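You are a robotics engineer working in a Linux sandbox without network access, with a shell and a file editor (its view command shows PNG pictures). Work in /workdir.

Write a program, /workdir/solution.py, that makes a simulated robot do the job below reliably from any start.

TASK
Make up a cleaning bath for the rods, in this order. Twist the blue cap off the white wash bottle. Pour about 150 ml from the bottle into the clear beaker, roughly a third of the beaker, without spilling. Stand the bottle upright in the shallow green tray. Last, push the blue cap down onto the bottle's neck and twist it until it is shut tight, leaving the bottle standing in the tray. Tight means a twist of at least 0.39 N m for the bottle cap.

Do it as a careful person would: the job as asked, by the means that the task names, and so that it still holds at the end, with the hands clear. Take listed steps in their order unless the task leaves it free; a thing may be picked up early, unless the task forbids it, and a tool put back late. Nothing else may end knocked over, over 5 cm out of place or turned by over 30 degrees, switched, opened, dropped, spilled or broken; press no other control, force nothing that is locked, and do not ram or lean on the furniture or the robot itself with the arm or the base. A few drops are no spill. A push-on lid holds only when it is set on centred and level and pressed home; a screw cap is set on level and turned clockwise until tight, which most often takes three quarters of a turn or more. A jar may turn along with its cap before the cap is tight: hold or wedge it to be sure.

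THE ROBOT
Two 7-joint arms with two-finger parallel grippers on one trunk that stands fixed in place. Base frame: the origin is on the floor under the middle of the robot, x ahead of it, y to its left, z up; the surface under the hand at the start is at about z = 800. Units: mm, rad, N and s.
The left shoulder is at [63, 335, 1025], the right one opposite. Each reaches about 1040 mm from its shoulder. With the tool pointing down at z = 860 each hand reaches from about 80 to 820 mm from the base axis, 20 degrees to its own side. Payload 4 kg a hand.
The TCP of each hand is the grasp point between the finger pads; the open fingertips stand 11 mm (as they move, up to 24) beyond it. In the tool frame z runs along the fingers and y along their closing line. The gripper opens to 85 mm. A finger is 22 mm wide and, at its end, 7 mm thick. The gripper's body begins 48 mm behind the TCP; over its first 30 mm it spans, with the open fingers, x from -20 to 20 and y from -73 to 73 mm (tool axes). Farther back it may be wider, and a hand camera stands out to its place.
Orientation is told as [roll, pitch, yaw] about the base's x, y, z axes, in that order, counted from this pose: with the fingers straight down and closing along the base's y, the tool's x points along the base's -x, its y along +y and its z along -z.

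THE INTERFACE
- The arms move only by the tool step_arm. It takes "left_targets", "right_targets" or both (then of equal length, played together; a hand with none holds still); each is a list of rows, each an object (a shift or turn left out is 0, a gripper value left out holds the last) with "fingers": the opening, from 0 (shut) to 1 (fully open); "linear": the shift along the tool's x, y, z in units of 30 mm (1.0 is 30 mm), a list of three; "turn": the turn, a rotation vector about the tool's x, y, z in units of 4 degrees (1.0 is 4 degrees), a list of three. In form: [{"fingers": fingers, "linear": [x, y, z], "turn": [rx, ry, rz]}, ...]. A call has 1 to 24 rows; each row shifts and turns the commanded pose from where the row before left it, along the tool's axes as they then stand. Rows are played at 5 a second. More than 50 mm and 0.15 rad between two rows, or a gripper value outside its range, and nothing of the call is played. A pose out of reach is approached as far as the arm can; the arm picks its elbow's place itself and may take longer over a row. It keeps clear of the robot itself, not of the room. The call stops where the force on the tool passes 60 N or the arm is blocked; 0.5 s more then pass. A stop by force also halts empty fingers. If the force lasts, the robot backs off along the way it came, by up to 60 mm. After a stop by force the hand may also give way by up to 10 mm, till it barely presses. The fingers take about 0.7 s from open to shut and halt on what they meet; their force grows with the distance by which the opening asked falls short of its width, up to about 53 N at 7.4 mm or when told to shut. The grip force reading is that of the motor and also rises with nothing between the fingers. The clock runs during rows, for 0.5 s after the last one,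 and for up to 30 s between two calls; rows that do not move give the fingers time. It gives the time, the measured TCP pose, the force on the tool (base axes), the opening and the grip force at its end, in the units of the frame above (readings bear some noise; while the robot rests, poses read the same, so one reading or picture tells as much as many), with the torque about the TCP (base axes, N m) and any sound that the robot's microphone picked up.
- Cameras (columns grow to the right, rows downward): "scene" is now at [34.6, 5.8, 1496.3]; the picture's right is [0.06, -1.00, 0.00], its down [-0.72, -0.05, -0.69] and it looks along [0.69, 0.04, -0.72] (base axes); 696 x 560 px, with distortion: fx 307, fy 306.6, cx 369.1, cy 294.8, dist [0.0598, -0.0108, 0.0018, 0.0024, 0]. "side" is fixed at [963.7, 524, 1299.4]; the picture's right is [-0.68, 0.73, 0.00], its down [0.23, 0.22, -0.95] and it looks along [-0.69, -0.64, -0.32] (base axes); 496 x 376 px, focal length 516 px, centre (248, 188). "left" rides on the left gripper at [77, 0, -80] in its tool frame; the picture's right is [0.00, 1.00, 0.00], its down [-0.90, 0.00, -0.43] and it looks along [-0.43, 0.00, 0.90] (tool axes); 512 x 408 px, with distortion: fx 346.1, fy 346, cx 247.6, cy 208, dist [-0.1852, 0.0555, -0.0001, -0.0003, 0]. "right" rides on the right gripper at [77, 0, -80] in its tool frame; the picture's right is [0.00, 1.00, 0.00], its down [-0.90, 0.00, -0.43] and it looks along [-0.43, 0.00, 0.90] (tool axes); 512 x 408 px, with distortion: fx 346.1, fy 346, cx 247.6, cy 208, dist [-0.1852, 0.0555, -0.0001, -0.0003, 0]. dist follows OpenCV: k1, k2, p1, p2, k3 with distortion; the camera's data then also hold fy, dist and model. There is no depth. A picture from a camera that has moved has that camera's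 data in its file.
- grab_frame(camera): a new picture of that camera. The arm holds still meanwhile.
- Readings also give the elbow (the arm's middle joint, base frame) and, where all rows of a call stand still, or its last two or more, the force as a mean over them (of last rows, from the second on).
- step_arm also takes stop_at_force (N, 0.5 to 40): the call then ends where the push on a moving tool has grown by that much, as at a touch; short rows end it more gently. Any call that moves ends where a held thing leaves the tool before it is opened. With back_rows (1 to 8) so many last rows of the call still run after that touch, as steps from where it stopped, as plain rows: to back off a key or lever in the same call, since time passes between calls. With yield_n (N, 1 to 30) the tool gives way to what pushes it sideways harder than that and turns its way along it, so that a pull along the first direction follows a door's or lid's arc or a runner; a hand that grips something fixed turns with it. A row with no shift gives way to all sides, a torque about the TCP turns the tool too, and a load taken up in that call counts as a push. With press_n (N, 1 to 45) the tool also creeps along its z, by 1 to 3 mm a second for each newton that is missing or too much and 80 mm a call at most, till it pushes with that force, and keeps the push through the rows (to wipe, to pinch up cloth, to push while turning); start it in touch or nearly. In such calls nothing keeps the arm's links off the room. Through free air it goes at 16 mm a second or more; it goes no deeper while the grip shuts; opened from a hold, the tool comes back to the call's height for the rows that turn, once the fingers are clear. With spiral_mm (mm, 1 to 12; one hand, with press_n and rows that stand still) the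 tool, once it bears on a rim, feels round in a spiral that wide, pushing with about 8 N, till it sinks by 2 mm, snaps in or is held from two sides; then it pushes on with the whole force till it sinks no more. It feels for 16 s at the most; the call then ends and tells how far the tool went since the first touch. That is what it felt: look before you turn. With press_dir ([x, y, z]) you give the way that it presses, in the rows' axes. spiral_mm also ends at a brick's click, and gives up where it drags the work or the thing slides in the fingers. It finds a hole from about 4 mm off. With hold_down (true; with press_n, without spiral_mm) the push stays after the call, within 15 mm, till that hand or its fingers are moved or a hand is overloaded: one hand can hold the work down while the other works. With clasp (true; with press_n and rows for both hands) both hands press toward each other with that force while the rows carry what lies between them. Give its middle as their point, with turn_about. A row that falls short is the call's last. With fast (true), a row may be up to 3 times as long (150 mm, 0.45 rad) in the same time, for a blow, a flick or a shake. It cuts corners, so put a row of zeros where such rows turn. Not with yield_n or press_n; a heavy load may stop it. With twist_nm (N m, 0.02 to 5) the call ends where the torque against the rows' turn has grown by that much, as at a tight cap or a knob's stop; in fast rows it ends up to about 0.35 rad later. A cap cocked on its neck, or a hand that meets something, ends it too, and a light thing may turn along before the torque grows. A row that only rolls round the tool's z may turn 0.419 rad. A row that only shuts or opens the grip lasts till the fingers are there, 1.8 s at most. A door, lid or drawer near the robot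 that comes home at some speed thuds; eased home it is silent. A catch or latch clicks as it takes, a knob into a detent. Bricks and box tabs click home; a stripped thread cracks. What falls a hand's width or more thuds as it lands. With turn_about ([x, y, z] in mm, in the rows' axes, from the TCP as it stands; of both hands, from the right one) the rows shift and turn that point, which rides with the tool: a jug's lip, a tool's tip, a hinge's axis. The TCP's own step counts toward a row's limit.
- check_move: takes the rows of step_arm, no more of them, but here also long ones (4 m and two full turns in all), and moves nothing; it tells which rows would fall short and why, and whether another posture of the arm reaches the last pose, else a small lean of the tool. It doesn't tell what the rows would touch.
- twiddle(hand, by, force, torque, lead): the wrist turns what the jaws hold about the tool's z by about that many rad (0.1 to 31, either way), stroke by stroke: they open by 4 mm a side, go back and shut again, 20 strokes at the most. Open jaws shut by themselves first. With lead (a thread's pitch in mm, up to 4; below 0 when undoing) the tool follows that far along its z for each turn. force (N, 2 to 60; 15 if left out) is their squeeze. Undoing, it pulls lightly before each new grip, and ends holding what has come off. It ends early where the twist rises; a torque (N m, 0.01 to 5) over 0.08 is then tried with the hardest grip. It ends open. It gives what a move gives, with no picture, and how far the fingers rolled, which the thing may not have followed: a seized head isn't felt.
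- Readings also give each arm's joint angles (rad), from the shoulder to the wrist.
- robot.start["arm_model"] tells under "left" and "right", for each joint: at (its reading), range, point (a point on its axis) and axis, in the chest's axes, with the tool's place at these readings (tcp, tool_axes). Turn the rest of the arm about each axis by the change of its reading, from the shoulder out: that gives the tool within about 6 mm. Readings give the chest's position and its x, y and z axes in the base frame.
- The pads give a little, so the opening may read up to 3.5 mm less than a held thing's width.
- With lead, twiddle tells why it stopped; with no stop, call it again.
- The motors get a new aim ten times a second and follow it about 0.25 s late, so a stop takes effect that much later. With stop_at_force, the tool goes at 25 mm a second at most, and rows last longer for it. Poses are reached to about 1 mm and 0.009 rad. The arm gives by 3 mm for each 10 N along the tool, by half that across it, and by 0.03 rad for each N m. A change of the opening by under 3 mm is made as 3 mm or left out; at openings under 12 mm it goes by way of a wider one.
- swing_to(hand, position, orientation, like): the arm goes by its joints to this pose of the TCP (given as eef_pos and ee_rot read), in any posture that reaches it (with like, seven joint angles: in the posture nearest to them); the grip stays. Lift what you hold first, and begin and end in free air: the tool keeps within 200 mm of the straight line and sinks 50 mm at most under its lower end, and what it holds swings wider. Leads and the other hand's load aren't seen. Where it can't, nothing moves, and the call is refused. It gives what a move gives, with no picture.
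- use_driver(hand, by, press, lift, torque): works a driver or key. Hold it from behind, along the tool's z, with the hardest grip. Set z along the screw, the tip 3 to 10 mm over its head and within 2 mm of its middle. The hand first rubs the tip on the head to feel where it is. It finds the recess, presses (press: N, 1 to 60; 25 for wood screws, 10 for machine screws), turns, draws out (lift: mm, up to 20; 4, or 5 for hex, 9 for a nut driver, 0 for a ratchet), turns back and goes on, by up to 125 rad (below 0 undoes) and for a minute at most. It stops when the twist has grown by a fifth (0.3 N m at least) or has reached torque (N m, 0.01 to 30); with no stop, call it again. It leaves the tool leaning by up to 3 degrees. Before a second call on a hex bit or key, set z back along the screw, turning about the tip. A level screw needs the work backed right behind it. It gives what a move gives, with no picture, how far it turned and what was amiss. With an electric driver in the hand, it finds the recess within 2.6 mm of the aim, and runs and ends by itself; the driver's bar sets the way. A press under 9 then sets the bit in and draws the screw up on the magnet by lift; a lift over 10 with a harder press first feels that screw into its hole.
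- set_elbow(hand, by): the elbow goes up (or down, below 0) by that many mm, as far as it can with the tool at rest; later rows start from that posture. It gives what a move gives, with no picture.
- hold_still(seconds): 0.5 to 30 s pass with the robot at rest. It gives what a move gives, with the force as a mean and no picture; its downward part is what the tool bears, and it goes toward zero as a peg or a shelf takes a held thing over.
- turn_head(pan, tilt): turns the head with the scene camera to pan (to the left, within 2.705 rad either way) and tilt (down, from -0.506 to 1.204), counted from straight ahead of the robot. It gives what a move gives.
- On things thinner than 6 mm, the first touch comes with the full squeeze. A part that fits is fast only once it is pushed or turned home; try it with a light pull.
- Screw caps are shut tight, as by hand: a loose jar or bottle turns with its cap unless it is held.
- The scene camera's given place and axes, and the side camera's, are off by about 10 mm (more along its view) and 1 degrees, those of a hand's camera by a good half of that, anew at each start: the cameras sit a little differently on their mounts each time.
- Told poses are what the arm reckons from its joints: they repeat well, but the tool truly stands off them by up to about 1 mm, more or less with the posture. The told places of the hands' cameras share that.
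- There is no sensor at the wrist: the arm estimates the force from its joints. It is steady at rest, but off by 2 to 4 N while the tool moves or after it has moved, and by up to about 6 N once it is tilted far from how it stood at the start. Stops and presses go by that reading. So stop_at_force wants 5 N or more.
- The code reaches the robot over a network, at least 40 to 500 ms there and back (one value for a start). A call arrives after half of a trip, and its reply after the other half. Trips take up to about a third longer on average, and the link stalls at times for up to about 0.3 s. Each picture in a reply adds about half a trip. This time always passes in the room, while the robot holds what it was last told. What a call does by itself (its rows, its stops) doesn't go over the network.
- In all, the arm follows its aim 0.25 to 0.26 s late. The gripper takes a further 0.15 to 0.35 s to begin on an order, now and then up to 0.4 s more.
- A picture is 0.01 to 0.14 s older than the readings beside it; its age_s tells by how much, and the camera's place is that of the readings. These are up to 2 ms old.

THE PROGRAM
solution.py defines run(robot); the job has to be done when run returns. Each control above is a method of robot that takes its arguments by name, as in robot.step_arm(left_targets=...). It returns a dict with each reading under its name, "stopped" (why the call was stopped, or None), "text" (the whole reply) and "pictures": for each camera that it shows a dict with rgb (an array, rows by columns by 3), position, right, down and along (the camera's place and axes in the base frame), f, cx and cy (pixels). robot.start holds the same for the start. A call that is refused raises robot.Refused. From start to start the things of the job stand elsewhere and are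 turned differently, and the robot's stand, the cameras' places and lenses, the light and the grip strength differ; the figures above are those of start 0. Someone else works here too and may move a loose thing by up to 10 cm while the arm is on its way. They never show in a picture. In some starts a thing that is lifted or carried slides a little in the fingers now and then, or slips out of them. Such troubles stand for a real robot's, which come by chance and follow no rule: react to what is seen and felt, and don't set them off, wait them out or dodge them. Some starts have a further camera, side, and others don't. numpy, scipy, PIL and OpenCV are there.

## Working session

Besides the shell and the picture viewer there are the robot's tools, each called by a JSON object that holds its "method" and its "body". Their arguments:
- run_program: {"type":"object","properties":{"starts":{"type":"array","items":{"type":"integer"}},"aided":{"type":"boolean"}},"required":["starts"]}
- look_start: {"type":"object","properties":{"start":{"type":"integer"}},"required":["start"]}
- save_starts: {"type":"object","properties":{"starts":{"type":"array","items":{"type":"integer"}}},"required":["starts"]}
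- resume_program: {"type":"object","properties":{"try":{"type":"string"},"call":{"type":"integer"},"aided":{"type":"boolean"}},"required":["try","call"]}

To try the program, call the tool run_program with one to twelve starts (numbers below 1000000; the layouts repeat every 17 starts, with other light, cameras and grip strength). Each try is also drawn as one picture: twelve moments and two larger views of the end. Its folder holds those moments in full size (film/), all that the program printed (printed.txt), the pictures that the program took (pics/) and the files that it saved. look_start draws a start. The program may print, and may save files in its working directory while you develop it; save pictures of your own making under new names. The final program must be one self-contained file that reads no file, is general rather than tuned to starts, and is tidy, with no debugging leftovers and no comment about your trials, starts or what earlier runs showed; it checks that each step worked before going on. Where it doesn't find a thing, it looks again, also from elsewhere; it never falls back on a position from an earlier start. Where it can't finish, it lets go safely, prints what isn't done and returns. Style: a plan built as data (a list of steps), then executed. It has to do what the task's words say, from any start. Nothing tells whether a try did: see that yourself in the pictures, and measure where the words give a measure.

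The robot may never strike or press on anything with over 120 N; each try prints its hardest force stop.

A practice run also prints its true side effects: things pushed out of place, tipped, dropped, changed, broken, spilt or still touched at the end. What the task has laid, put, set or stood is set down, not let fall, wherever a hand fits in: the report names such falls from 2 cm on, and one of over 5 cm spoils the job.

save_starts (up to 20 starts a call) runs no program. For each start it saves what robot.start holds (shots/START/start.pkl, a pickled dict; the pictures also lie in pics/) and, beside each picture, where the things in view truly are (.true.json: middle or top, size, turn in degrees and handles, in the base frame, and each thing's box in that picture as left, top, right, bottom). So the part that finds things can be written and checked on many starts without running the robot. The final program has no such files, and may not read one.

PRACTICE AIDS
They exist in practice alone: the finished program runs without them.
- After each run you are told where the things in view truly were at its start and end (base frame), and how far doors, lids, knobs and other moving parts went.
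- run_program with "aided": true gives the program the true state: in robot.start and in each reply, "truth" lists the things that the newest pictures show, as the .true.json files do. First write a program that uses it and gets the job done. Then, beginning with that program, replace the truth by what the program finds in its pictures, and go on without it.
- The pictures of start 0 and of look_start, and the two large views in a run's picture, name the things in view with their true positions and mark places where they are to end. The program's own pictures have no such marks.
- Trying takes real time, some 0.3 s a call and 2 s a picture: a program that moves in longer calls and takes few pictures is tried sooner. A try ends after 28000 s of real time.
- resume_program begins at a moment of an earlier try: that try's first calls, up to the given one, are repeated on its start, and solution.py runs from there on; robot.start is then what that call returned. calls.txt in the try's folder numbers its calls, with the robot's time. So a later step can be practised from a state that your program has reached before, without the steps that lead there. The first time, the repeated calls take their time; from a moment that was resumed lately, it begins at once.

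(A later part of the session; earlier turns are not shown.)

```bash
cd /workdir/dev; wc -l p*.py devhook.py; cat build.sh; cat p0_head.py p1_geom.py
```

```text
   56 p0_head.py
  157 p1_geom.py
  122 p2_view.py
  217 p3_find.py
  202 p4_plan.py
   97 p5_hand.py
  359 p6_job.py
   51 devhook.py
 1261 total
#!/bin/bash
cd /workdir/dev; cat p[0-9]_*.py "$@" > ../solution.py; python3 -m pyflakes ../solution.py 2>/dev/null; python3 -c "import ast;ast.parse(open('/workdir/solution.py').read())"; wc -l ../solution.py
"""Makes up the cleaning bath: cap off, 150 ml into the beaker, bottle into the tray, cap on tight.

One hand, the holder, takes the bottle from the side and pours by rolling its wrist. The other, the
capper, works the cap from above and, with the cap in its fingers, watches the level in the beaker.

Lengths are in mm and angles in rad, in the base frame unless said otherwise. A pose is (x, y, z,
yaw, dip, roll): the fingers point toward yaw and dip below level, and are rolled about themselves;
with no roll the hand's camera hangs beneath or behind them.
"""
import copy
import itertools
import math

import cv2
import numpy as np
from scipy import ndimage
from scipy.optimize import least_squares
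from scipy.spatial.distance import cdist
from scipy.spatial.transform import Rotation

DEG = math.pi / 180
UP = np.array([0.0, 0.0, 1.0])
TOOL_DOWN = np.diag([-1.0, 1.0, -1.0])
SIDE = {"left": 1, "right": -1}
BENCH = 800.0
WORKPLACE = (560.0, 0.0), (350, 520)  # middle and half size of what the arms can work on
CELL, FLAT_H, CLUTTER_H = 10, 24, 160

# The things of the job.
WANTED_ML, TIGHT_NM = 150.0, 0.6
BOTTLE_R, BOTTLE_H = 37.0, 188.0
BOTTLE_PROFILE = np.array([(0, 16.5), (14, 16.5), (16, 19), (20, 18.5), (52, 37), (188, 37)])  # from the mouth
MOUTH_R, NECK_R, COLLAR_DROP = 14.0, 16.5, 16.0
CAP_R, CAP_H, CAP_TOP, THREAD_PITCH = 19.0, 16.0, 191.0, 4.0
BEAKER_R, BEAKER_H, BORE_R, BEAKER_FLOOR = 39.0, 110.0, 36.0, 4.0
TRAY_SIZE, TRAY_H, TRAY_FLOOR = (138.0, 115.0), 16.0, 9.0

# How the hands take them.
GRIP_H, GRIP_PAST, GRIP_DIP, STAND_OFF = 95.0, 2.0, 25 * DEG, 75.0
CAP_SINK = 4.0  # how far the cap's top lies beyond the TCP
CAP_HOVER = 62.0  # from this height over the cap's seat the camera sees the mouth past the held cap
CARRY = 35.0

# The hand in the tool frame: its camera, and balls (x, y, z, radius) that cover it, the fingers' first.
EYE, EYE_TILT = np.array([77.0, 0.0, -80.0]), 25.5 * DEG
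HAND = np.array([(0, side * y, z, r) for y, z, r in ((46, 3, 12), (48, -20, 14), (56, -50, 18), (52, -78, 20))
                 for side in (-1, 1)]
                + [(83, 0, -88, 19), (55, 0, -108, 18), (-46, 0, -100, 22), (0, 0, -80, 38), (0, 0, -120, 44),
                   (58, 28, -158, 23), (58, -28, -158, 23), (0, 0, -165, 48), (0, 0, -215, 48),
                   (0, 0, -262, 48), (0, 0, -309, 54)], float)


class Setback(Exception):
    """A step did not work out; it may be tried again."""


# ---------------------------------------------------------------- geometry

def unit(v):
    v = np.asarray(v, float)
    return v / np.sqrt(np.einsum("...i,...i", v, v) + 1e-18)[..., None]


def rot(vector):
    return Rotation.from_rotvec(np.asarray(vector, float)).as_matrix()


def rotvec(R):
    return Rotation.from_matrix(R).as_rotvec()


def heading(yaw):
    return np.stack([np.cos(yaw), np.sin(yaw), 0 * yaw], -1)


def gap(a, b):
    """Distance in the plane of the bench."""
    return np.linalg.norm((a - b)[..., :2], axis=-1)


def shortfall(value, wanted):
    """0 where value is as large as wanted, 1 where it is 0."""
    return np.maximum(1 - value / wanted, 0) ** 2


def pose_at(place, yaw, dip, roll=0.0):
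    return np.stack(np.broadcast_arrays(*np.moveaxis(place, -1, 0), yaw, dip, roll), -1)


def frame(pose):
    """The tool's axes, as columns."""
    angles = np.reshape(pose[..., 3:], (-1, 3)) + [0, math.pi / 2, 0]
    return Rotation.from_euler("ZYZ", angles).as_matrix().reshape(*pose.shape[:-1], 3, 3)


def shifted(pose, by):
    return pose + np.concatenate([by, 0 * by], -1)


def backed(pose, distance):
    return shifted(pose, -distance * frame(pose)[..., 2])


def raised(pose, z):
    """The pose, brought up to z if it is lower."""
    return shifted(pose, UP * np.maximum(z - pose[..., 2], 0)[..., None])


def between(stops, step, turn):
    """The poses along straight lines through stops, at most step and turn apart, without the first."""
    poses = []
    for a, b in itertools.pairwise(stops):
        way = b - a
        count = math.ceil(max(np.linalg.norm(way[..., :3], axis=-1).max() / step,
                              np.abs(way[..., 3:]).sum(-1).max() / turn))
        poses += [a + way * (k + 1) / count for k in range(count)]
    return poses


def bottle_balls(foot):
    return np.array([(*foot + UP * h, r) for h, r in ((15, 40), (45, 40), (75, 40), (105, 40), (135, 40), (175, 25))])


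def grip_pose(foot, yaw):
    """The holder's pose round an upright bottle."""
    return pose_at(foot + UP * GRIP_H + GRIP_PAST * heading(yaw), yaw, GRIP_DIP)


# The held bottle in the holder's tool frame: its axis, its mouth, and balls that cover it.
HELD_AXIS = np.array([-math.cos(GRIP_DIP), 0, -math.sin(GRIP_DIP)])
HELD_MOUTH = (BOTTLE_H - GRIP_H) * HELD_AXIS + GRIP_PAST * np.cross(HELD_AXIS, [0, 1, 0])
HELD = np.array([(*HELD_MOUTH - s * HELD_AXIS, r) for s, r in ((8, 17), (58, 37), (90, 37), (120, 37), (151, 37))]
                + [(*HELD_MOUTH - 180 * HELD_AXIS + rot(HELD_AXIS * k * math.pi / 4) @ [0, 30, 0], 9) for k in range(8)])


def pour_pose(beaker, yaw, sense, tilt, mouth=HELD_MOUTH):
    """The holder's pose that has the bottle tilted toward the beaker, its lip as low over it as is safe.

    sense is the way the wrist rolls, and mouth is where the bottle's mouth lies in the tool frame."""
    tilt = max(tilt, 1e-3)
    roll = math.acos((math.cos(tilt) - HELD_AXIS[2] ** 2) / HELD_AXIS[0] ** 2)
    pose = pose_at(beaker, yaw, GRIP_DIP, sense * roll)
    axes = frame(pose)
    toward = unit(axes @ HELD_AXIS * [1, 1, 0])
    short = np.interp(tilt, [0, 55 * DEG], [100, 10])
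    along = np.linspace(0, BOTTLE_H, 95)
    bulge = np.interp(along, *BOTTLE_PROFILE.T) - NECK_R
    behind = along * math.sin(tilt) - bulge * math.cos(tilt)
    below = along * math.cos(tilt) + bulge * math.sin(tilt)
    over_rim = BEAKER_H + 12 + below[short + behind < BEAKER_R + 10].max(initial=0)
    lip = UP * max(over_rim, CARRY + below.max()) - short * toward
    return shifted(pose, lip + NECK_R * (UP * math.sin(tilt) - toward * math.cos(tilt)) - axes @ mouth)


def look_pose(target, yaw, slope, distance):
    """The pose whose camera looks down at target by slope, with target clear of the fingers."""
    pose = pose_at(target, yaw, slope + EYE_TILT - 13 * DEG)
    sight = heading(yaw) * np.cos(slope)[..., None] - UP * np.sin(slope)[..., None]
    return shifted(pose, -sight * distance[..., None] - frame(pose) @ EYE)


class Arm:
    """Kinematics of one arm, for many postures at a time."""

    def __init__(self, model, chest):
        self.at = np.array(model["at"])
        self.low, self.high = np.array(model["range"]).T
        self.points = np.array(model["point"]) + chest
        self.axes = unit(model["axis"])
        self.skews = np.cross(np.eye(3), self.axes[:, None])
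        self.tcp = np.array(model["tcp"]) + chest
        self.tool = Rotation.from_matrix(np.array(model["tool_axes"]).T).as_matrix()

    def forward(self, q):
        """The TCPs, tool axes, joint places and joint axes of postures q."""
        R, shift = np.tile(np.eye(3), (len(q), 1, 1)), np.zeros((len(q), 3))
        points, axes = np.empty((2, len(q), 7, 3))
        for i, K in enumerate(self.skews):
            points[:, i], axes[:, i] = R @ self.points[i] + shift, R @ self.axes[i]
            angle = (q[:, i] - self.at[i])[:, None, None]
            R = R @ (np.eye(3) + np.sin(angle) * K + (1 - np.cos(angle)) * (K @ K))
            shift = points[:, i] - R @ self.points[i]
        return R @ self.tcp + shift, R @ self.tool, points, axes

    def inverse(self, poses, q, rounds):
        """Postures near q that reach the poses, and by how much each falls short."""
        wanted = frame(poses)
        for left in range(rounds, -1, -1):
            tcp, tool, points, axes = self.forward(q)
            error = np.c_[(poses[:, :3] - tcp) / 300, rotvec(wanted @ tool.transpose(0, 2, 1))]
            if left == 0:
                return q, 300 * np.linalg.norm(error, axis=1)
            Jt = np.concatenate([np.cross(axes, tcp[:, None] - points) / 300, axes], 2)
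            damped = Jt.transpose(0, 2, 1) @ Jt + 1e-3 * np.eye(6)
            step = (Jt @ np.linalg.solve(damped, error[..., None]))[..., 0]
            step /= np.maximum(1, 2 * np.abs(step).max(1, keepdims=True))
            q = np.clip(q + step, self.low, self.high)

    def strain(self, q):
        """What postures cost for being near a joint's end, a stretched elbow or a straight wrist."""
        spare = np.minimum(np.minimum(q - self.low, self.high - q).min(1), q[:, 3] - 0.3)
        return np.where(spare > 0.02, 3 * shortfall(spare, 0.4) + shortfall(np.abs(q[:, 5]), 0.3), np.inf)

    def balls(self, q, load=HELD[:0]):
        """Balls that cover the load, the hand and the arm in postures q."""
        tcp, tool, points, _ = self.forward(q)
        carried = np.r_[load, HAND]
        shares = np.array([0.2, 0.4, 0.6, 0.8, 1.0])[:, None]
        links = [points[:, None, a] + shares * (points[:, None, b] - points[:, None, a]) for a, b in ((5, 3), (3, 1))]
        centres = np.concatenate([tcp[:, None] + carried[:, :3] @ tool.transpose(0, 2, 1), *links], 1)
        return np.dstack([centres, np.tile(np.r_[carried[:, 3], [52] * 10], (len(q), 1))])
```

```bash
cd /workdir/dev; cat p4_plan.py
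```

```text
# ---------------------------------------------------------------- planning

YAWS = np.arange(-45, 361, 15) * DEG  # for the left hand; the right one's are mirrored
TURNS = np.arange(-120, 121, 15) * DEG
TRUNK = np.array([(0, 0, z, 75) for z in range(800, 1600, 100)], float)
ELBOW_UP = np.array([[0.4, 0.3, 0.0, 1.5, 0.0, 1.4, 1.5]])
POSTURES = np.array([(0.4, 0.5, out, 1.5, wrist, 1.0, roll) for out in (-0.3, 0.5) for wrist in (-1.5, 1.5) for roll in (-1.5, 1.5)])
SWING_Z = 1110
IN_FINGERS = np.array([[0.0, 0, 10, 26]])  # a ball that covers the held cap
FROM_ABOVE = [(slope * DEG, distance) for slope, distance in ((65, 420), (45, 420), (40, 560))]  # slopes and distances to look from
FROM_ASIDE = [(slope * DEG, distance) for slope in (26, 34) for distance in (310, 380)]


def clearance(points, balls):
    """How far each point is from the nearest of balls."""
    return (cdist(points.reshape(-1, 3), balls[:, :3]) - balls[:, 3]).min(1).reshape(points.shape[:-1])


class Room:
    """What stands on the bench: the clutter as a field of distances, and the things of the job."""

    def __init__(self, heights, bottle, beaker, tray):
        self.bottle, self.beaker, self.tray = bottle, beaker, tray
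        self.grid = level_grid(*WORKPLACE, CELL, BENCH)
        heights = np.where(np.minimum(gap(self.grid, bottle), gap(self.grid, beaker)) < BEAKER_R + 15, BENCH, heights)
        heights = np.where(gap(self.grid, tray) < 90, np.minimum(heights, BENCH + TRAY_H), heights)
        self.bare = heights == BENCH
        above = BENCH + 4 * np.arange(75) > heights[..., None]
        self.field = ndimage.distance_transform_edt(above, sampling=(CELL, CELL, 4))

    def cells(self, points):
        return np.moveaxis((points - self.grid[0, 0]) / (CELL, CELL, 4), -1, 0)

    def crowding(self, balls, bottle, others):
        """What it costs to have balls so near the clutter, the beaker, a standing bottle and other balls."""
        centres, radii = balls[..., :3], balls[..., 3]
        clutter = ndimage.map_coordinates(self.field, self.cells(centres), order=1, mode="nearest") - radii
        solid = clearance(centres, np.r_[TRUNK, others])
        for foot, radius, height in ((self.beaker, BEAKER_R, BEAKER_H), (bottle, BOTTLE_R, CAP_TOP)):
            if foot is not None:
                aside, above = gap(centres, foot) - radius, centres[..., 2] - foot[2] - height
                solid = np.minimum(solid, np.hypot(np.maximum(aside, 0), np.maximum(above, 0)))
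        clutter, solid = clutter.min(-1), (solid - radii).min(-1)
        return np.where((clutter > -20) & (solid > 0), 3 * shortfall(clutter, 20) + 4 * shortfall(solid, 35), np.inf)

    def is_bare(self, points):
        return ndimage.map_coordinates(self.bare, self.cells(points)[:2], order=0)

    def free_spots(self):
        """Places on the bare bench where the bottle may be stood for a while, the nearest first."""
        roomy = CELL * ndimage.distance_transform_edt(np.pad(self.bare, 1))[1:-1, 1:-1] > BOTTLE_R + 25
        roomy &= (gap(self.grid, self.beaker) > 140) & (gap(self.grid, self.tray) > 140) & (self.grid[..., 0] > 380)
        spots = self.grid[::3, ::3][roomy[::3, ::3]]
        return spots[np.argsort(gap(spots, self.bottle))]


class Routes:
    """Candidate routes of one hand: their named legs, their cost, and the pose and posture they end in."""

    def __init__(self, hand, room):
        self.arm, self.side, self.room = hand.arm, hand.side, room
        self.pose, self.q, self.cost, self.legs = hand.pose[None], hand.q[None], np.zeros(1), {}
        self.swept, self.ends = [], {}

    def pick(self, index):
        picked = copy.copy(self)
        picked.pose, picked.q, picked.cost = self.pose[index], self.q[index], self.cost[index]
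        picked.legs = {name: stops[index] for name, stops in self.legs.items()}
        picked.swept = [q[index] for q in self.swept]
        return picked

    def branch(self, *choices):
        """Every route with every combination of choices, and what each of these has chosen."""
        index, *chosen = np.indices([len(self.cost), *map(len, choices)]).reshape(len(choices) + 1, -1)
        return self.pick(index), *(np.array(choice)[i] for choice, i in zip(choices, chosen))

    def follow(self, name, stops, bottle=None, others=HELD[:0], load=HELD[:0]):
        """Adds a leg through stops, at the cost of its length and of its worst moment."""
        stops = np.stack(np.broadcast_arrays(self.pose, *stops), 1)
        way = np.diff(stops, axis=1)
        length = np.linalg.norm(way[..., :3], axis=2).sum(1) / 1500 + np.abs(way[..., 3:]).sum((1, 2)) / 15
        self.q, worst, alive = self.q.copy(), np.zeros(len(length)), np.flatnonzero(np.isfinite(self.cost))
        for poses in between(stops.transpose(1, 0, 2), 45, 0.3):
            if len(alive):
                q, short = self.arm.inverse(poses[alive], self.q[alive], 2)
                cost = self.arm.strain(q) + self.room.crowding(self.arm.balls(q, load), bottle, others)
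                self.q[alive], worst[alive] = q, np.maximum(worst[alive], np.where(short < 3, cost, np.inf))
                alive = alive[np.isfinite(worst[alive])]
            self.swept = self.swept + [self.q.copy()]
        self.ends = {**self.ends, name: len(self.swept)}
        self.pose, self.cost, self.legs = stops[:, -1], self.cost + worst + length, {**self.legs, name: stops[:, 1:]}
        return self

    def balls(self, load=HELD[:0], after=None, until=None):
        """Balls that cover the arm along the first route, between the ends of two of its legs."""
        postures = np.array(self.swept)[self.ends.get(after):self.ends.get(until), 0]
        return self.arm.balls(postures[::-2], load).reshape(-1, 4)

    def best(self, count):
        """The cheapest of the possible routes, one for each end pose."""
        order = np.argsort(self.cost)[:np.isfinite(self.cost).sum()]
        if not len(order):
            raise Setback("no clear way was found for the arm")
        ends = np.c_[(heading(self.pose[:, 3]) * 9).round(), self.pose[:, 4:].round(2), np.sign(self.pose[:, 5]), self.q[:, 5] > 0][order]
        return self.pick(order[np.sort(np.unique(ends, axis=0, return_index=True)[1])[:count]])

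    def fly(self, name, goals, heights, others):
        """Adds a leg of the capper to goals (a pose for each route), at one of several heights."""
        routes, cruise = self.branch(heights)
        goals = np.repeat(goals, len(routes.cost) // len(goals), 0)
        stops = [raised(routes.pose, cruise), raised(goals, cruise), goals]
        return routes.follow(name, stops, self.room.bottle, others, IN_FINGERS)

    def carry(self, name, goals, others=HELD[:0]):
        """Adds a leg that takes the bottle to above goals: low if it can, round or over what is in the way."""
        routes, way = self.branch([(CARRY, 0), (CARRY, 110), (CARRY, -110), (CARRY + 35, 0), (BEAKER_H + 30, 0)])
        lift, bend = way.T
        goals = np.repeat(goals, len(routes.cost) // len(goals), 0)
        start, end = (raised(pose, BENCH + GRIP_H + lift) for pose in (routes.pose, goals))
        middle = shifted((start + end) / 2, bend[:, None] * unit(np.cross(UP, (end - start)[:, :3])))
        routes.cost = routes.cost + (lift - CARRY) / 20
        routes.follow(name + " up", [start], others=others)
        return routes.follow(name, [middle, end, raised(goals, BENCH + GRIP_H + CARRY)], others=others, load=HELD)


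def over_cap(hand, feet):
    """For bottles at feet: what it costs the hand to work their caps, and the balls of its arm there."""
    cost, q = np.zeros(len(feet)), np.repeat(ELBOW_UP, len(feet), 0)
    for height in (CAP_TOP + 65, CAP_TOP):
        q, short = hand.arm.inverse(pose_at(feet + UP * height, hand.side * math.pi / 2, math.pi / 2), q, 15)
        cost = np.maximum(cost, np.where(short < 2, hand.arm.strain(q), np.inf))
    return cost, hand.arm.balls(q)[:, 13:]


def plan_take(routes, others):
    """To the standing bottle, from any side and in any posture."""
    bottle, present = routes.room.bottle, routes.q
    routes, yaw, seed = routes.branch(np.arange(0, 360, 15) * DEG, POSTURES * [routes.side, 1, routes.side, 1, 1, 1, 1])
    routes.pose = raised(backed(grip_pose(bottle, yaw), STAND_OFF), SWING_Z)
    routes.q, short = routes.arm.inverse(routes.pose, seed, 25)
    routes.cost = routes.cost + np.where(short < 1, np.abs(routes.q - present).sum(1) / 30, np.inf)
    routes.legs, routes.swept = {"swing": routes.pose[:, None]}, [routes.q]
    grip = grip_pose(bottle, yaw)
    return routes.follow("reach", [backed(grip, STAND_OFF)], bottle, others).follow("grip", [grip], None, others).best(16)


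def plan_shift(routes, spots, others):
    """With the bottle to one of spots."""
    routes, spot, turn = routes.branch(spots, np.array([-60, -30, 0, 30, 60]) * DEG)
    routes = routes.carry("shift", grip_pose(spot, routes.pose[:, 3] + turn), others).best(40)
    return routes.follow("stand", [shifted(routes.pose, -CARRY * UP)], others=others).best(20)


def plan_pour(routes, looks):
    """With the bottle to the beaker's side, through the whole tilt and upright again, in sight of one of looks."""
    routes, turn, sense = routes.branch(TURNS, [-1, 1])
    routes = routes.carry("to beaker", pour_pose(routes.room.beaker, routes.pose[:, 3] + turn, sense, 0)).best(80)
    tilts = np.array([20, 40, 55, 70, 85, 100, 70, 55, 30, 0]) * DEG
    arc = [pour_pose(routes.room.beaker, routes.pose[:, 3], np.sign(routes.pose[:, 5]), tilt) for tilt in tilts]
    routes = routes.follow("pour", arc, load=HELD).best(30)
    for i in range(len(routes.cost)):
        swept = routes.pick([i]).balls(HELD, after="to beaker")
        routes.cost[i] += (looks.cost + hindrance(looks, routes.room.beaker, swept, swept)).min()
    return routes.best(30)


def plan_tray(routes, others):
    """With the bottle into the tray, and the empty hand away from it."""
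    routes, turn = routes.branch(TURNS)
    tray = routes.room.tray
    routes = routes.carry("to tray", grip_pose(tray, routes.pose[:, 3] + turn)).best(60)
    down = grip_pose(tray, routes.pose[:, 3])
    routes.follow("into tray", [down], others=others)
    away = backed(down, STAND_OFF)
    return routes.follow("away", [away, shifted(away, 120 * UP)]).best(1)


def plan_above(routes, place, turn, others):
    """To a pose with the fingers straight down at place, from which they can go down and turn."""
    routes, yaw = routes.branch(routes.side * YAWS)
    routes = routes.fly("reach", pose_at(place, yaw, math.pi / 2), [0, 1100, 1150], others).best(20)
    work = [routes.pose + [0, 0, -CAP_HOVER, turned, 0, 0] for turned in (0, turn - 0.5, turn + 0.5)]
    return routes.follow("work", work).best(1)


def plan_looks(routes, foot, views, others):
    """To poses that look at what stands at foot; those with bare bench behind it cost less."""
    routes, yaw, view = routes.branch(routes.side * YAWS, views)
    behind = [foot + far * heading(yaw + aside) for far in (60, 85, 110, 135) for aside in (-0.25, 0, 0.25)]
    routes.cost = 2 * (1 - routes.room.is_bare(np.array(behind)).mean(0))
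    return routes.fly("reach", look_pose(foot + 60 * UP, yaw, *view.T), [1090, 1160], others).best(50)


def hindrance(looks, foot, swept, screen):
    """What it costs the routes of plan_looks that the balls swept are near the arm, and screen in the line of sight."""
    balls, target = looks.arm.balls(looks.q, IN_FINGERS), foot + 35 * UP
    eyes = looks.pose[:, :3] + frame(looks.pose) @ EYE
    sight = clearance(target + np.linspace(0.15, 0.9, 10)[:, None, None] * (eyes - target), screen).min(0)
    room = (clearance(balls[..., :3], swept) - balls[..., 3]).min(1)
    return np.where(room > 5, 4 * shortfall(room, 45) + 8 * shortfall(np.maximum(sight, -10), 40), np.inf)
```

```bash
cd /workdir/dev; cat p5_hand.py; cat devhook.py
```

```text
# ---------------------------------------------------------------- the hands

class Hand:
    """One arm: its last readings, the pose it was told, and its moves."""

    def __init__(self, robot, name):
        self.robot, self.name, self.side = robot, name, SIDE[name]
        self.arm = Arm(robot.start["arm_model"][name], np.array(robot.start["chest position"]))
        self.read(robot.start)
        self.pose, self.aim = None, None

    def read(self, reply):
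        self.tcp = np.array(reply[self.name + "_eef_pos"])
        self.axes = Rotation.from_euler("xyz", reply[self.name + "_ee_rot"]).as_matrix() @ TOOL_DOWN
        self.q = np.array(reply[self.name + "_joint angles"])
        self.opening = reply[self.name + "_opening"]
        return reply["stopped"] if "stopped" in reply else None

    def balls(self):
        return self.arm.balls(self.q[None])[0]

    def sweep(self, stops):
        """Balls that cover the arm on a short way through stops."""
        poses = np.array([self.pose, *between([self.pose, *stops], 50, 0.3)])
        return self.arm.balls(self.arm.inverse(poses, np.tile(self.q, (len(poses), 1)), 8)[0]).reshape(-1, 4)

    def take_stock(self, near):
        """After a call that left the hand somewhere else than told: goes on from where it is."""
        twist = rotvec(self.axes @ frame(near).T)[2]
        self.pose, self.aim = pose_at(self.tcp, near[3] + twist, near[4], near[5]), (self.tcp, self.axes)

    def swing(self, pose, near=ELBOW_UP):
        q, _ = self.arm.inverse(pose[None], near, 25)
        self.read(self.robot.swing_to(
            hand=self.name, position=pose[:3].tolist(), like=q[0].tolist(),
            orientation=Rotation.from_matrix(frame(pose) @ TOOL_DOWN).as_euler("xyz").tolist()))
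        self.pose, self.aim = pose, (pose[:3], frame(pose))

    def rows(self, rows, **options):
        return self.read(self.robot.step_arm(**{self.name + "_targets": rows}, **options))

    def move(self, stops, step=40, turn=0.13, **options):
        """Goes along straight lines through stops. Returns why it was stopped, or None."""
        poses = between([self.pose, *stops], step, turn)
        if np.abs(self.aim[1] - frame(self.pose)).max() > 0.005:
            poses.insert(0, self.pose)
        for start in range(0, len(poses), 24):
            part, rows = np.array(poses[start:start + 24]), []
            for place, axes in zip(part[:, :3], frame(part)):
                rows.append({"linear": (self.aim[1].T @ (place - self.aim[0]) / 30).tolist(),
                             "turn": (rotvec(self.aim[1].T @ axes) / (4 * DEG)).tolist()})
                self.aim = place, axes
            stopped = self.rows(rows, **options)
            off = np.linalg.norm(part[:, :3] - self.tcp, axis=1) + 200 * np.linalg.norm(frame(part) - self.axes, axis=(1, 2))
            self.pose = part[-1]
            if stopped or off[-1] > 20:
                self.take_stock(part[off.argmin()])
                return stopped or "the arm fell short of its aim"
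        return None

    def go(self, stops, step=40, turn=0.13):
        stopped = self.move(stops, step, turn)
        if stopped:
            raise Setback(f"the {self.name} arm was stopped: {stopped}")

    def settle(self, pose):
        """Goes to pose and takes out what the arm is then still off by."""
        self.go([pose], 20)
        if np.linalg.norm(self.tcp - pose[:3]) > 0.7:
            self.aim = self.tcp, self.aim[1]
            self.pose = pose_at(self.tcp, *pose[3:])
            self.go([pose])

    def lower(self, depth):
        """Goes down until it meets something, by depth at the most. Tells whether it did."""
        return self.move([shifted(self.pose, -depth * UP)], 4, stop_at_force=6) is not None

    def fingers(self, opening):
        self.rows([{"fingers": opening}, {}, {}])

    def work(self, call):
        """Runs a call in which the hand turns about its fingers and finds its own height."""
        before = self.q[6]
        stopped = call()
        self.take_stock(pose_at(self.tcp, self.pose[3] - self.side * (self.q[6] - before), *self.pose[4:]))
        return stopped or ""

    def twiddle(self, **options):
        return self.work(lambda: self.read(self.robot.twiddle(hand=self.name, **options)))

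    def press(self, rows, **options):
        return self.work(lambda: self.rows(rows, **options))

    def holds(self, radius):
        return -6 < self.opening - 2 * radius < 3




# ======== dev hook (not part of the final program)
import json as _json, builtins as _b, time as _time, traceback as _tb
np.set_printoptions(precision=2, suppress=True, linewidth=220)
_LOG = open('log.txt', 'w')
def log(*a): _b.print(*a, file=_LOG, flush=True)
def note(*a): log('   NOTE', *[round(x, 2) if isinstance(x, float) else np.round(x, 2) if isinstance(x, np.ndarray) else x for x in a])
def print(*a): _b.print(*a); log('PRINT', *a)
class _Proxy:
    def __init__(self, robot):
        self._r = robot; self.start = robot.start; self.Refused = robot.Refused; self.n = 0; self.truth = {}; self.pics = 0
        self._note(robot.start)
        import pickle; pickle.dump({k: v for k, v in robot.start.items() if k != 'pictures'}, open('start.pkl', 'wb'))
    def _note(self, r):
        for t in r.get('truth') or []:
            if 'centre' in t: self.truth[t['name']] = t
    def __getattr__(self, name):
        def f(**kw):
            self.n += 1
            try: r = getattr(self._r, name)(**kw)
            except self._r.Refused as e:
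                log(self.n, name, 'REFUSED', e); raise
            self._note(r)
            opts = {k: (len(v) if k.endswith('targets') else np.round(v, 2).tolist() if isinstance(v, list) else v) for k, v in kw.items()}
            if name == 'grab_frame':
                self.pics += 1
                T = {t['name'].split()[-1]: (t['centre'], t['tilt']) for t in r.get('truth') or [] if 'centre' in t and t['name'] in ('tool wash bottle', 'bottle cap', 'cleaning beaker', 'green rod tray')}
                log(self.n, 'PIC', self.pics, kw['camera'], _json.dumps(T))
            elif name == 'check_move': log(self.n, name, r['text'][:160].replace('\n', ' | '))
            else:
                hs = [h for h in SIDE if h + '_targets' in kw or kw.get('hand') == h]
                log(self.n, name, r['time_s'], opts, ('STOP ' + r['stopped'][:90]) if r['stopped'] else '', r.get('sound', ''), r.get('fingers rolled', ''),
                    *[f"\n      {h[0]} {r[h+'_eef_pos']} {r[h+'_ee_rot']} F{r[h+'_contact_force']} Tz{r[h+'_torque'][2]} o{r[h+'_opening']} g{r[h+'_finger_force']} q{np.round(r[h+'_joint angles'], 2).tolist()}" for h in hs])
                for l in r['text'].split('\n'):
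                    if not l.startswith(('left_', 'right_', 'chest', 'head', 'time_s', 'left joints', 'right joints', 'stopped', 'strokes', 'fingers rolled')): log('      >>', l[:200])
            return r
        return f
_run = run
def run(robot):
    global PROXY
    PROXY = _Proxy(robot); t = _time.process_time()
    try: _run(PROXY)
    except Exception:
        log(_tb.format_exc()); raise
    finally: log('cpu', _time.process_time() - t)
_share = Job.share_out
def _dump(self):
    import pickle; pickle.dump(dict(room=self.room.__dict__, q=[h.q for h in self.hands], pose=[h.pose for h in self.hands], mounts=self.mounts), open('room.pkl', 'wb'))
    return _share(self)
PLAN[:] = [(n, _dump if s is _share else s) for n, s in PLAN]
```

```bash
cd /workdir/dev; cat p6_job.py
```

```text
# ---------------------------------------------------------------- the job

SURVEY = np.array([(427, 167, 1163, -66, 68, -75), (403, 158, 1119, -93, 45, -177),
                   (580, 286, 1114, -52, 53, -156), (456, 328, 1110, 190, 98, 0)]) * [1, 1, 1, DEG, DEG, DEG]
NEARBY = (150, 150)  # half size of the area searched for a thing that may have been moved


class Job:
    """What the robot knows and holds, and the steps of the job."""

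    def __init__(self, robot):
        self.robot = robot
        self.hands = [Hand(robot, name) for name in SIDE]
        self.holder = self.capper = self.room = None
        self.mounts = {camera: np.zeros(6) for camera in (*SIDE, "scene")}
        self.surveys = 0
        self.holding, self.opened, self.poured = False, False, False
        self.ml, self.tilt = 0.0, 50.0
        self.cap_bias = None

    # Looking.

    def snap(self, camera):
        return View(camera, self.robot.grab_frame(camera=camera)["pictures"][camera]).correct(self.mounts[camera])

    def snap_past_arms(self, camera):
        return self.snap(camera).hide(np.concatenate([hand.balls() for hand in self.hands]))

    def find(self, thing, views, area, level=BENCH):
        """Where the bottle, the beaker or the tray shows in views, or None."""
        if thing == "tray":
            place, quality = find_tray(views, area)
        elif thing == "beaker":
            place, quality = find_standing(views, BEAKER, level, area, 5)
        else:
            place, quality = find_standing(views, UNCAPPED if self.opened else CAPPED, level, area, 7)
        note("find", thing, place, quality)
        return place if quality > 0.4 else None

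    def see(self, hand, model, guess, spread, what):
        """Where exactly the hand's camera sees a thing that should be at guess."""
        place, quality = find_near(self.snap(hand.name), model, guess, spread)
        note("see", what, place, quality)
        if quality < 0.4:
            raise Setback(f"the {what} does not show where it should")
        return place

    def survey(self):
        """Looks the bench over with all cameras, from other places each time."""
        self.robot.turn_head(pan=0.0, tilt=0.85)
        views, aside = [], self.surveys * np.array([-15, 20 * (-1) ** self.surveys, 15])
        self.surveys += 1
        for pose in shifted(SURVEY, np.tile(aside, (len(SURVEY), 1))):
            for hand in self.hands:
                hand.swing(pose * [1, hand.side, 1, hand.side, 1, hand.side])
            views += [self.snap_past_arms(hand.name) for hand in self.hands]
        views.append(self.snap_past_arms("scene"))
        self.mounts = calibrate(views)
        views = [view.correct(self.mounts[view.camera]) for view in views]
        places = {}
        for thing in ("bottle", "beaker", "tray"):
            places[thing] = self.find(thing, views, WORKPLACE)
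            if places[thing] is None:
                raise Setback(f"the {thing} was not found")
            views = [view.hide(bottle_balls(places["bottle"])) for view in views]
        self.room = Room(clutter_heights(views), **places)

    def watch(self, foot, swept=HELD[:0], views=FROM_ABOVE, shunned=()):
        """Brings the capper's camera to look at what stands at foot, out of the way of the balls swept."""
        present = self.holder.balls()
        looks = plan_looks(Routes(self.capper, self.room), foot, views, present)
        looks.cost += hindrance(looks, foot, np.r_[present, swept], swept if views is FROM_ASIDE else present)
        for yaw in shunned:
            looks.cost += 4 * (np.cos(looks.pose[:, 3] - yaw) > 0.9)
        look = looks.best(1)
        note("watch", look.pose[0], look.cost)
        self.capper.go(look.legs["reach"][0])

    def locate(self, thing, *args):
        """Finds a thing again, if need be from several sides, and tells whether it has been moved.

        A new place counts only once a second look has borne it out."""
        room, views, shunned = self.room, [], []
        old = last = getattr(room, thing)
        for _ in range(5):
            self.watch(last, *args, shunned=shunned)
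            shunned.append(self.capper.pose[3])
            views = views[:-1] + [self.snap_past_arms(camera) for camera in (self.capper.name, "scene")]
            if thing != "bottle":
                views = [view.hide(bottle_balls(room.bottle + self.lift() * UP)) for view in views]
            place = self.find(thing, views, (old, NEARBY), old[2])
            if place is not None and gap(place, last) < 10:
                setattr(room, thing, place)
                return gap(place, old) > 10
            last = last if place is None else place
        raise Setback(f"the {thing} was not found again")

    def confirm(self, thing, *args):
        if self.locate(thing, *args):
            raise Setback(f"the {thing} has been moved")

    # The holder.

    def plan(self, holder, capper):
        """The holder's best route through all that is left to do with the bottle."""
        room, routes, waiting = self.room, Routes(holder, self.room), capper.balls()
        (here, _), (_, capping) = over_cap(capper, np.array([room.bottle, room.tray]))
        if not self.holding:
            routes = plan_take(routes, waiting)
        if not self.opened and here > 0.3:
            spots = room.free_spots()
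            routes = plan_shift(routes, spots[over_cap(capper, spots)[0] < 0.05][:12:2], waiting)
        if not self.poured:
            routes = plan_pour(routes, plan_looks(Routes(capper, room), room.beaker, FROM_ASIDE, HELD[:0]))
        routes = plan_tray(routes, capping)
        note("plan", holder.name, routes.cost, {k: (v[0, -1, :4] / [1, 1, 1, DEG]).round().astype(int).tolist() for k, v in routes.legs.items() if k in ("grip", "shift", "to beaker", "to tray")})
        return routes

    def share_out(self):
        """Decides which hand holds the bottle and which works the cap."""
        options = []
        for holder, capper in (self.hands, self.hands[::-1]):
            try:
                route = self.plan(holder, capper)
            except Setback:
                continue
            cost = route.cost[0] + ("shift" in route.legs) + over_cap(capper, self.room.tray[None])[0][0]
            options.append((cost, holder.name, holder, capper))
        if not options:
            raise Setback("neither hand has a clear way to do the job")
        *_, self.holder, self.capper = min(options)

    def lift(self):
        """How far the bottle is off what it last stood on."""
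        return self.holder.pose[2] - GRIP_H - self.room.bottle[2] if self.holding else 0.0

    def take_bottle(self):
        """Makes sure that the holder has the bottle, looking again at each stage of the way."""
        holder, room = self.holder, self.room
        if self.holding:
            return
        route = self.plan(holder, self.capper)
        holder.swing(route.legs["swing"][0, 0], route.swept[0])
        self.confirm("bottle", route.balls(until="grip"))
        holder.go(route.legs["reach"][0])
        for distance in (STAND_OFF / 2, 0):
            room.bottle = self.see(holder, LOWER_BODY, room.bottle, 6, "bottle")
            aligned = backed(grip_pose(room.bottle, holder.pose[3]), distance)
            holder.go([backed(aligned, STAND_OFF / 2), aligned], 12)
        self.close_on_bottle()

    def close_on_bottle(self):
        self.holder.fingers(0)
        if not self.holder.holds(BOTTLE_R):
            raise Setback("the fingers did not close on the bottle")
        self.holding = True

    def bear(self, stops, step=15, turn=0.07):
        """Moves the held bottle, and notices if it is lost on the way."""
        stopped = self.holder.move(stops, step, turn)
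        foot = self.holder.pose[:3] - GRIP_PAST * heading(self.holder.pose[3])
        self.room.bottle = np.r_[foot[:2], self.room.bottle[2]]
        if not self.holder.holds(BOTTLE_R):
            self.holding = False
            raise Setback("the bottle slipped out of the fingers")
        if stopped:
            raise Setback(f"the arm with the bottle was stopped: {stopped}")

    def bring(self, thing):
        """Carries the bottle to the beaker or the tray, with the other hand's camera on it. Returns the route."""
        self.take_bottle()
        route, leg = self.plan(self.holder, self.capper), "to " + thing
        self.confirm(thing, route.balls(HELD, until=leg))
        self.bear([*route.legs[leg + " up"][0], *route.legs[leg][0]])
        return route

    def stand_bottle(self, z):
        """Sets the bottle down on level z, lets it come upright, and takes it again."""
        holder, room = self.holder, self.room
        self.bear([shifted(holder.pose, UP * (z + GRIP_H + 20 - holder.pose[2]))])
        if not holder.lower(36):
            raise Setback("the bottle did not come to stand")
        holder.fingers(1)
        self.holding, room.bottle[2] = False, z
        room.bottle = self.see(holder, LOWER_BODY, room.bottle, 4, "bottle")
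        holder.go([grip_pose(room.bottle, holder.pose[3])], 8)
        self.close_on_bottle()

    def back_off(self):
        """Opens the holder's fingers and takes them away from the bottle."""
        holder = self.holder
        self.holding = False
        holder.fingers(1)
        if holder.pose[2] < SWING_Z - 5:
            ahead = (self.room.bottle - holder.pose[:3]) @ heading(holder.pose[3])
            away = backed(holder.pose, np.clip(STAND_OFF - ahead, 0, STAND_OFF))
            self.watch(self.room.bottle, holder.sweep([away, raised(away, SWING_Z)]))
            holder.go([away], 12)
            holder.go([raised(away, SWING_Z)], 25)

    def fetch(self):
        """Takes the bottle and, if the capper can't reach its cap, stands it on a free spot nearer by."""
        self.take_bottle()
        legs = self.plan(self.holder, self.capper).legs
        if "shift" in legs:
            self.bear([*legs["shift up"][0], *legs["shift"][0]])
        if self.lift() > 10:
            self.stand_bottle(BENCH)

    # The cap.

    def hover(self, place, turn):
        """Brings the capper's fingers over place, with room for its wrist to turn from there."""
        route = plan_above(Routes(self.capper, self.room), place, turn, self.holder.balls()[13:])
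        self.capper.go(route.legs["reach"][0])

    def straddle_cap(self, top):
        """Brings the open fingers down round the cap on the bottle. Returns the middle of its top."""
        capper = self.capper
        capper.fingers(0.7)
        for height in (25, CAP_SINK):
            top = self.see(capper, CAP, top, 4, "cap")
            capper.settle(pose_at(top + height * UP, capper.pose[3], math.pi / 2))
        return top

    def see_cap_and_mouth(self):
        """From over the open bottle: its mouth, and the held cap's top in the tool frame with its lean."""
        capper, view = self.capper, self.snap(self.capper.name)
        mouth, mouth_shows = find_near(view, MOUTH, self.room.bottle + BOTTLE_H * UP, 4)
        cap, cap_shows = find_held_cap(view, capper.tcp, capper.axes)
        note("cap and mouth", mouth, mouth_shows, cap, cap_shows)
        if not capper.holds(CAP_R) or cap_shows < 0.4:
            raise Setback("the cap is not in the fingers")
        if mouth_shows < 0.4:
            raise Setback("the bottle's open mouth does not show")
        return mouth, cap

    def uncap(self):
        self.fetch()
        capper, top = self.capper, self.room.bottle + CAP_TOP * UP
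        self.hover(top + CAP_HOVER * UP, 0)
        top = self.straddle_cap(top)
        if not any("come off" in capper.twiddle(by=-12.0, force=50, lead=-THREAD_PITCH) for _ in range(2)):
            raise Setback("the cap did not come off")
        capper.go([raised(capper.pose, top[2] + CAP_HOVER)], 12)
        mouth, cap = self.see_cap_and_mouth()
        # The cap now hangs level and right over the mouth: what the camera makes of it otherwise is the camera's error.
        self.cap_bias = cap - [(mouth - capper.tcp) @ capper.axes[:, 0], cap[1], CAP_SINK, 0]
        self.opened = True

    # The pour.

    def pour(self):
        holder, room, camera = self.holder, self.room, self.capper.name
        route = self.bring("beaker")
        self.confirm("beaker", route.balls(HELD, after="to beaker", until="pour"), FROM_ASIDE)
        place, yaw, sense = room.beaker, holder.pose[3], np.sign(route.legs["pour"][0, 0, 5])
        before = self.snap(camera)
        beaker, shows = find_near(before, BEAKER, place, 4)
        note("beaker", beaker, shows)

        def tip(*tilts):
            self.bear([pour_pose(place, yaw, sense, tilt * DEG) for tilt in tilts], 10, 0.06)

        tip(0, 20, 40, 50)
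        try:
            while self.ml < WANTED_ML - 5:
                if self.tilt > 104:
                    raise Setback("the bottle gave too little")
                tip(self.tilt)
                self.robot.hold_still(seconds=1.5)
                view = self.snap(camera)
                still = match([view], BEAKER, beaker[None], UP, 0)[0]
                if still < 0.4 * shows:
                    raise Setback("the beaker is not where it was")
                level, quality = liquid_level(view, before, beaker)
                if quality > 0.3:
                    self.ml = math.pi * BORE_R ** 2 * (level - BEAKER_FLOOR) / 1000
                note("pour", self.tilt, level, quality, self.ml, still)
                self.tilt += np.clip((WANTED_ML - self.ml) / 35, 0.3, 3.0)
        finally:
            if self.holding:
                tip(55, 40, 20, 0)
        self.poured = True
        level, quality = liquid_level(self.snap(camera), before, beaker)
        note("poured", level, quality, math.pi * BORE_R ** 2 * (level - BEAKER_FLOOR) / 1000)

    def stand_in_tray(self):
        self.bring("tray")
        self.confirm("tray")
        self.stand_bottle(self.room.tray[2])

    def recap(self):
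        capper = self.capper
        self.hover(self.room.bottle + (CAP_TOP + CAP_HOVER) * UP, -math.pi)
        mouth, cap = self.see_cap_and_mouth()
        *top, lean = cap - self.cap_bias

        def height():
            return (capper.tcp + capper.axes @ top - mouth)[2]

        pose = pose_at(mouth + (CAP_H + 10) * UP, capper.pose[3], math.pi / 2 + lean)
        capper.settle(shifted(pose, -frame(pose) @ top))
        if not capper.lower(CAP_H + 12):
            raise Setback("the cap did not meet the neck")
        note("touch", top, lean, height())
        capper.press([{}] * 5, press_n=12)
        note("pressed", height())
        stopped = capper.press([{"turn": [0, 0, 3]}] * 15, press_n=12, twist_nm=TIGHT_NM, turn_about=top)
        note("turned", stopped, capper.pose, height())
        capper.fingers(0.7)
        capper.go([pose_at(mouth + 35 * UP, capper.pose[3], math.pi / 2)], 12)
        self.straddle_cap(mouth + (CAP_TOP - BOTTLE_H + 1) * UP)
        stopped = capper.twiddle(by=8.0, force=30, torque=TIGHT_NM, lead=THREAD_PITCH)
        note("twiddled", stopped, capper.pose)
        capper.fingers(0.7)
        capper.go([shifted(capper.pose, 60 * UP)], 15)
        self.see(capper, CAP, mouth + 3 * UP, 4, "cap")
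        self.opened = False

    def finish(self):
        self.back_off()
        self.locate("bottle")
        self.locate("tray")

    def recover(self):
        if self.holder and not self.holding:
            self.back_off()
            self.locate("bottle")


PLAN = [
    ("look the bench over", Job.survey),
    ("share out the work between the hands", Job.share_out),
    ("twist the cap off the bottle", Job.uncap),
    ("pour 150 ml into the beaker", Job.pour),
    ("stand the bottle in the tray", Job.stand_in_tray),
    ("screw the cap on tight", Job.recap),
    ("take the hands clear", Job.finish),
]


def run(robot):
    job = Job(robot)
    for name, step in PLAN:
        for attempt in range(4):
            try:
                if attempt:
                    job.recover()
                step(job)
                break
            except Setback as setback:
                print(f"{name}: {setback}")
        else:
            print("not done:", name)
            return
    print("done")
```

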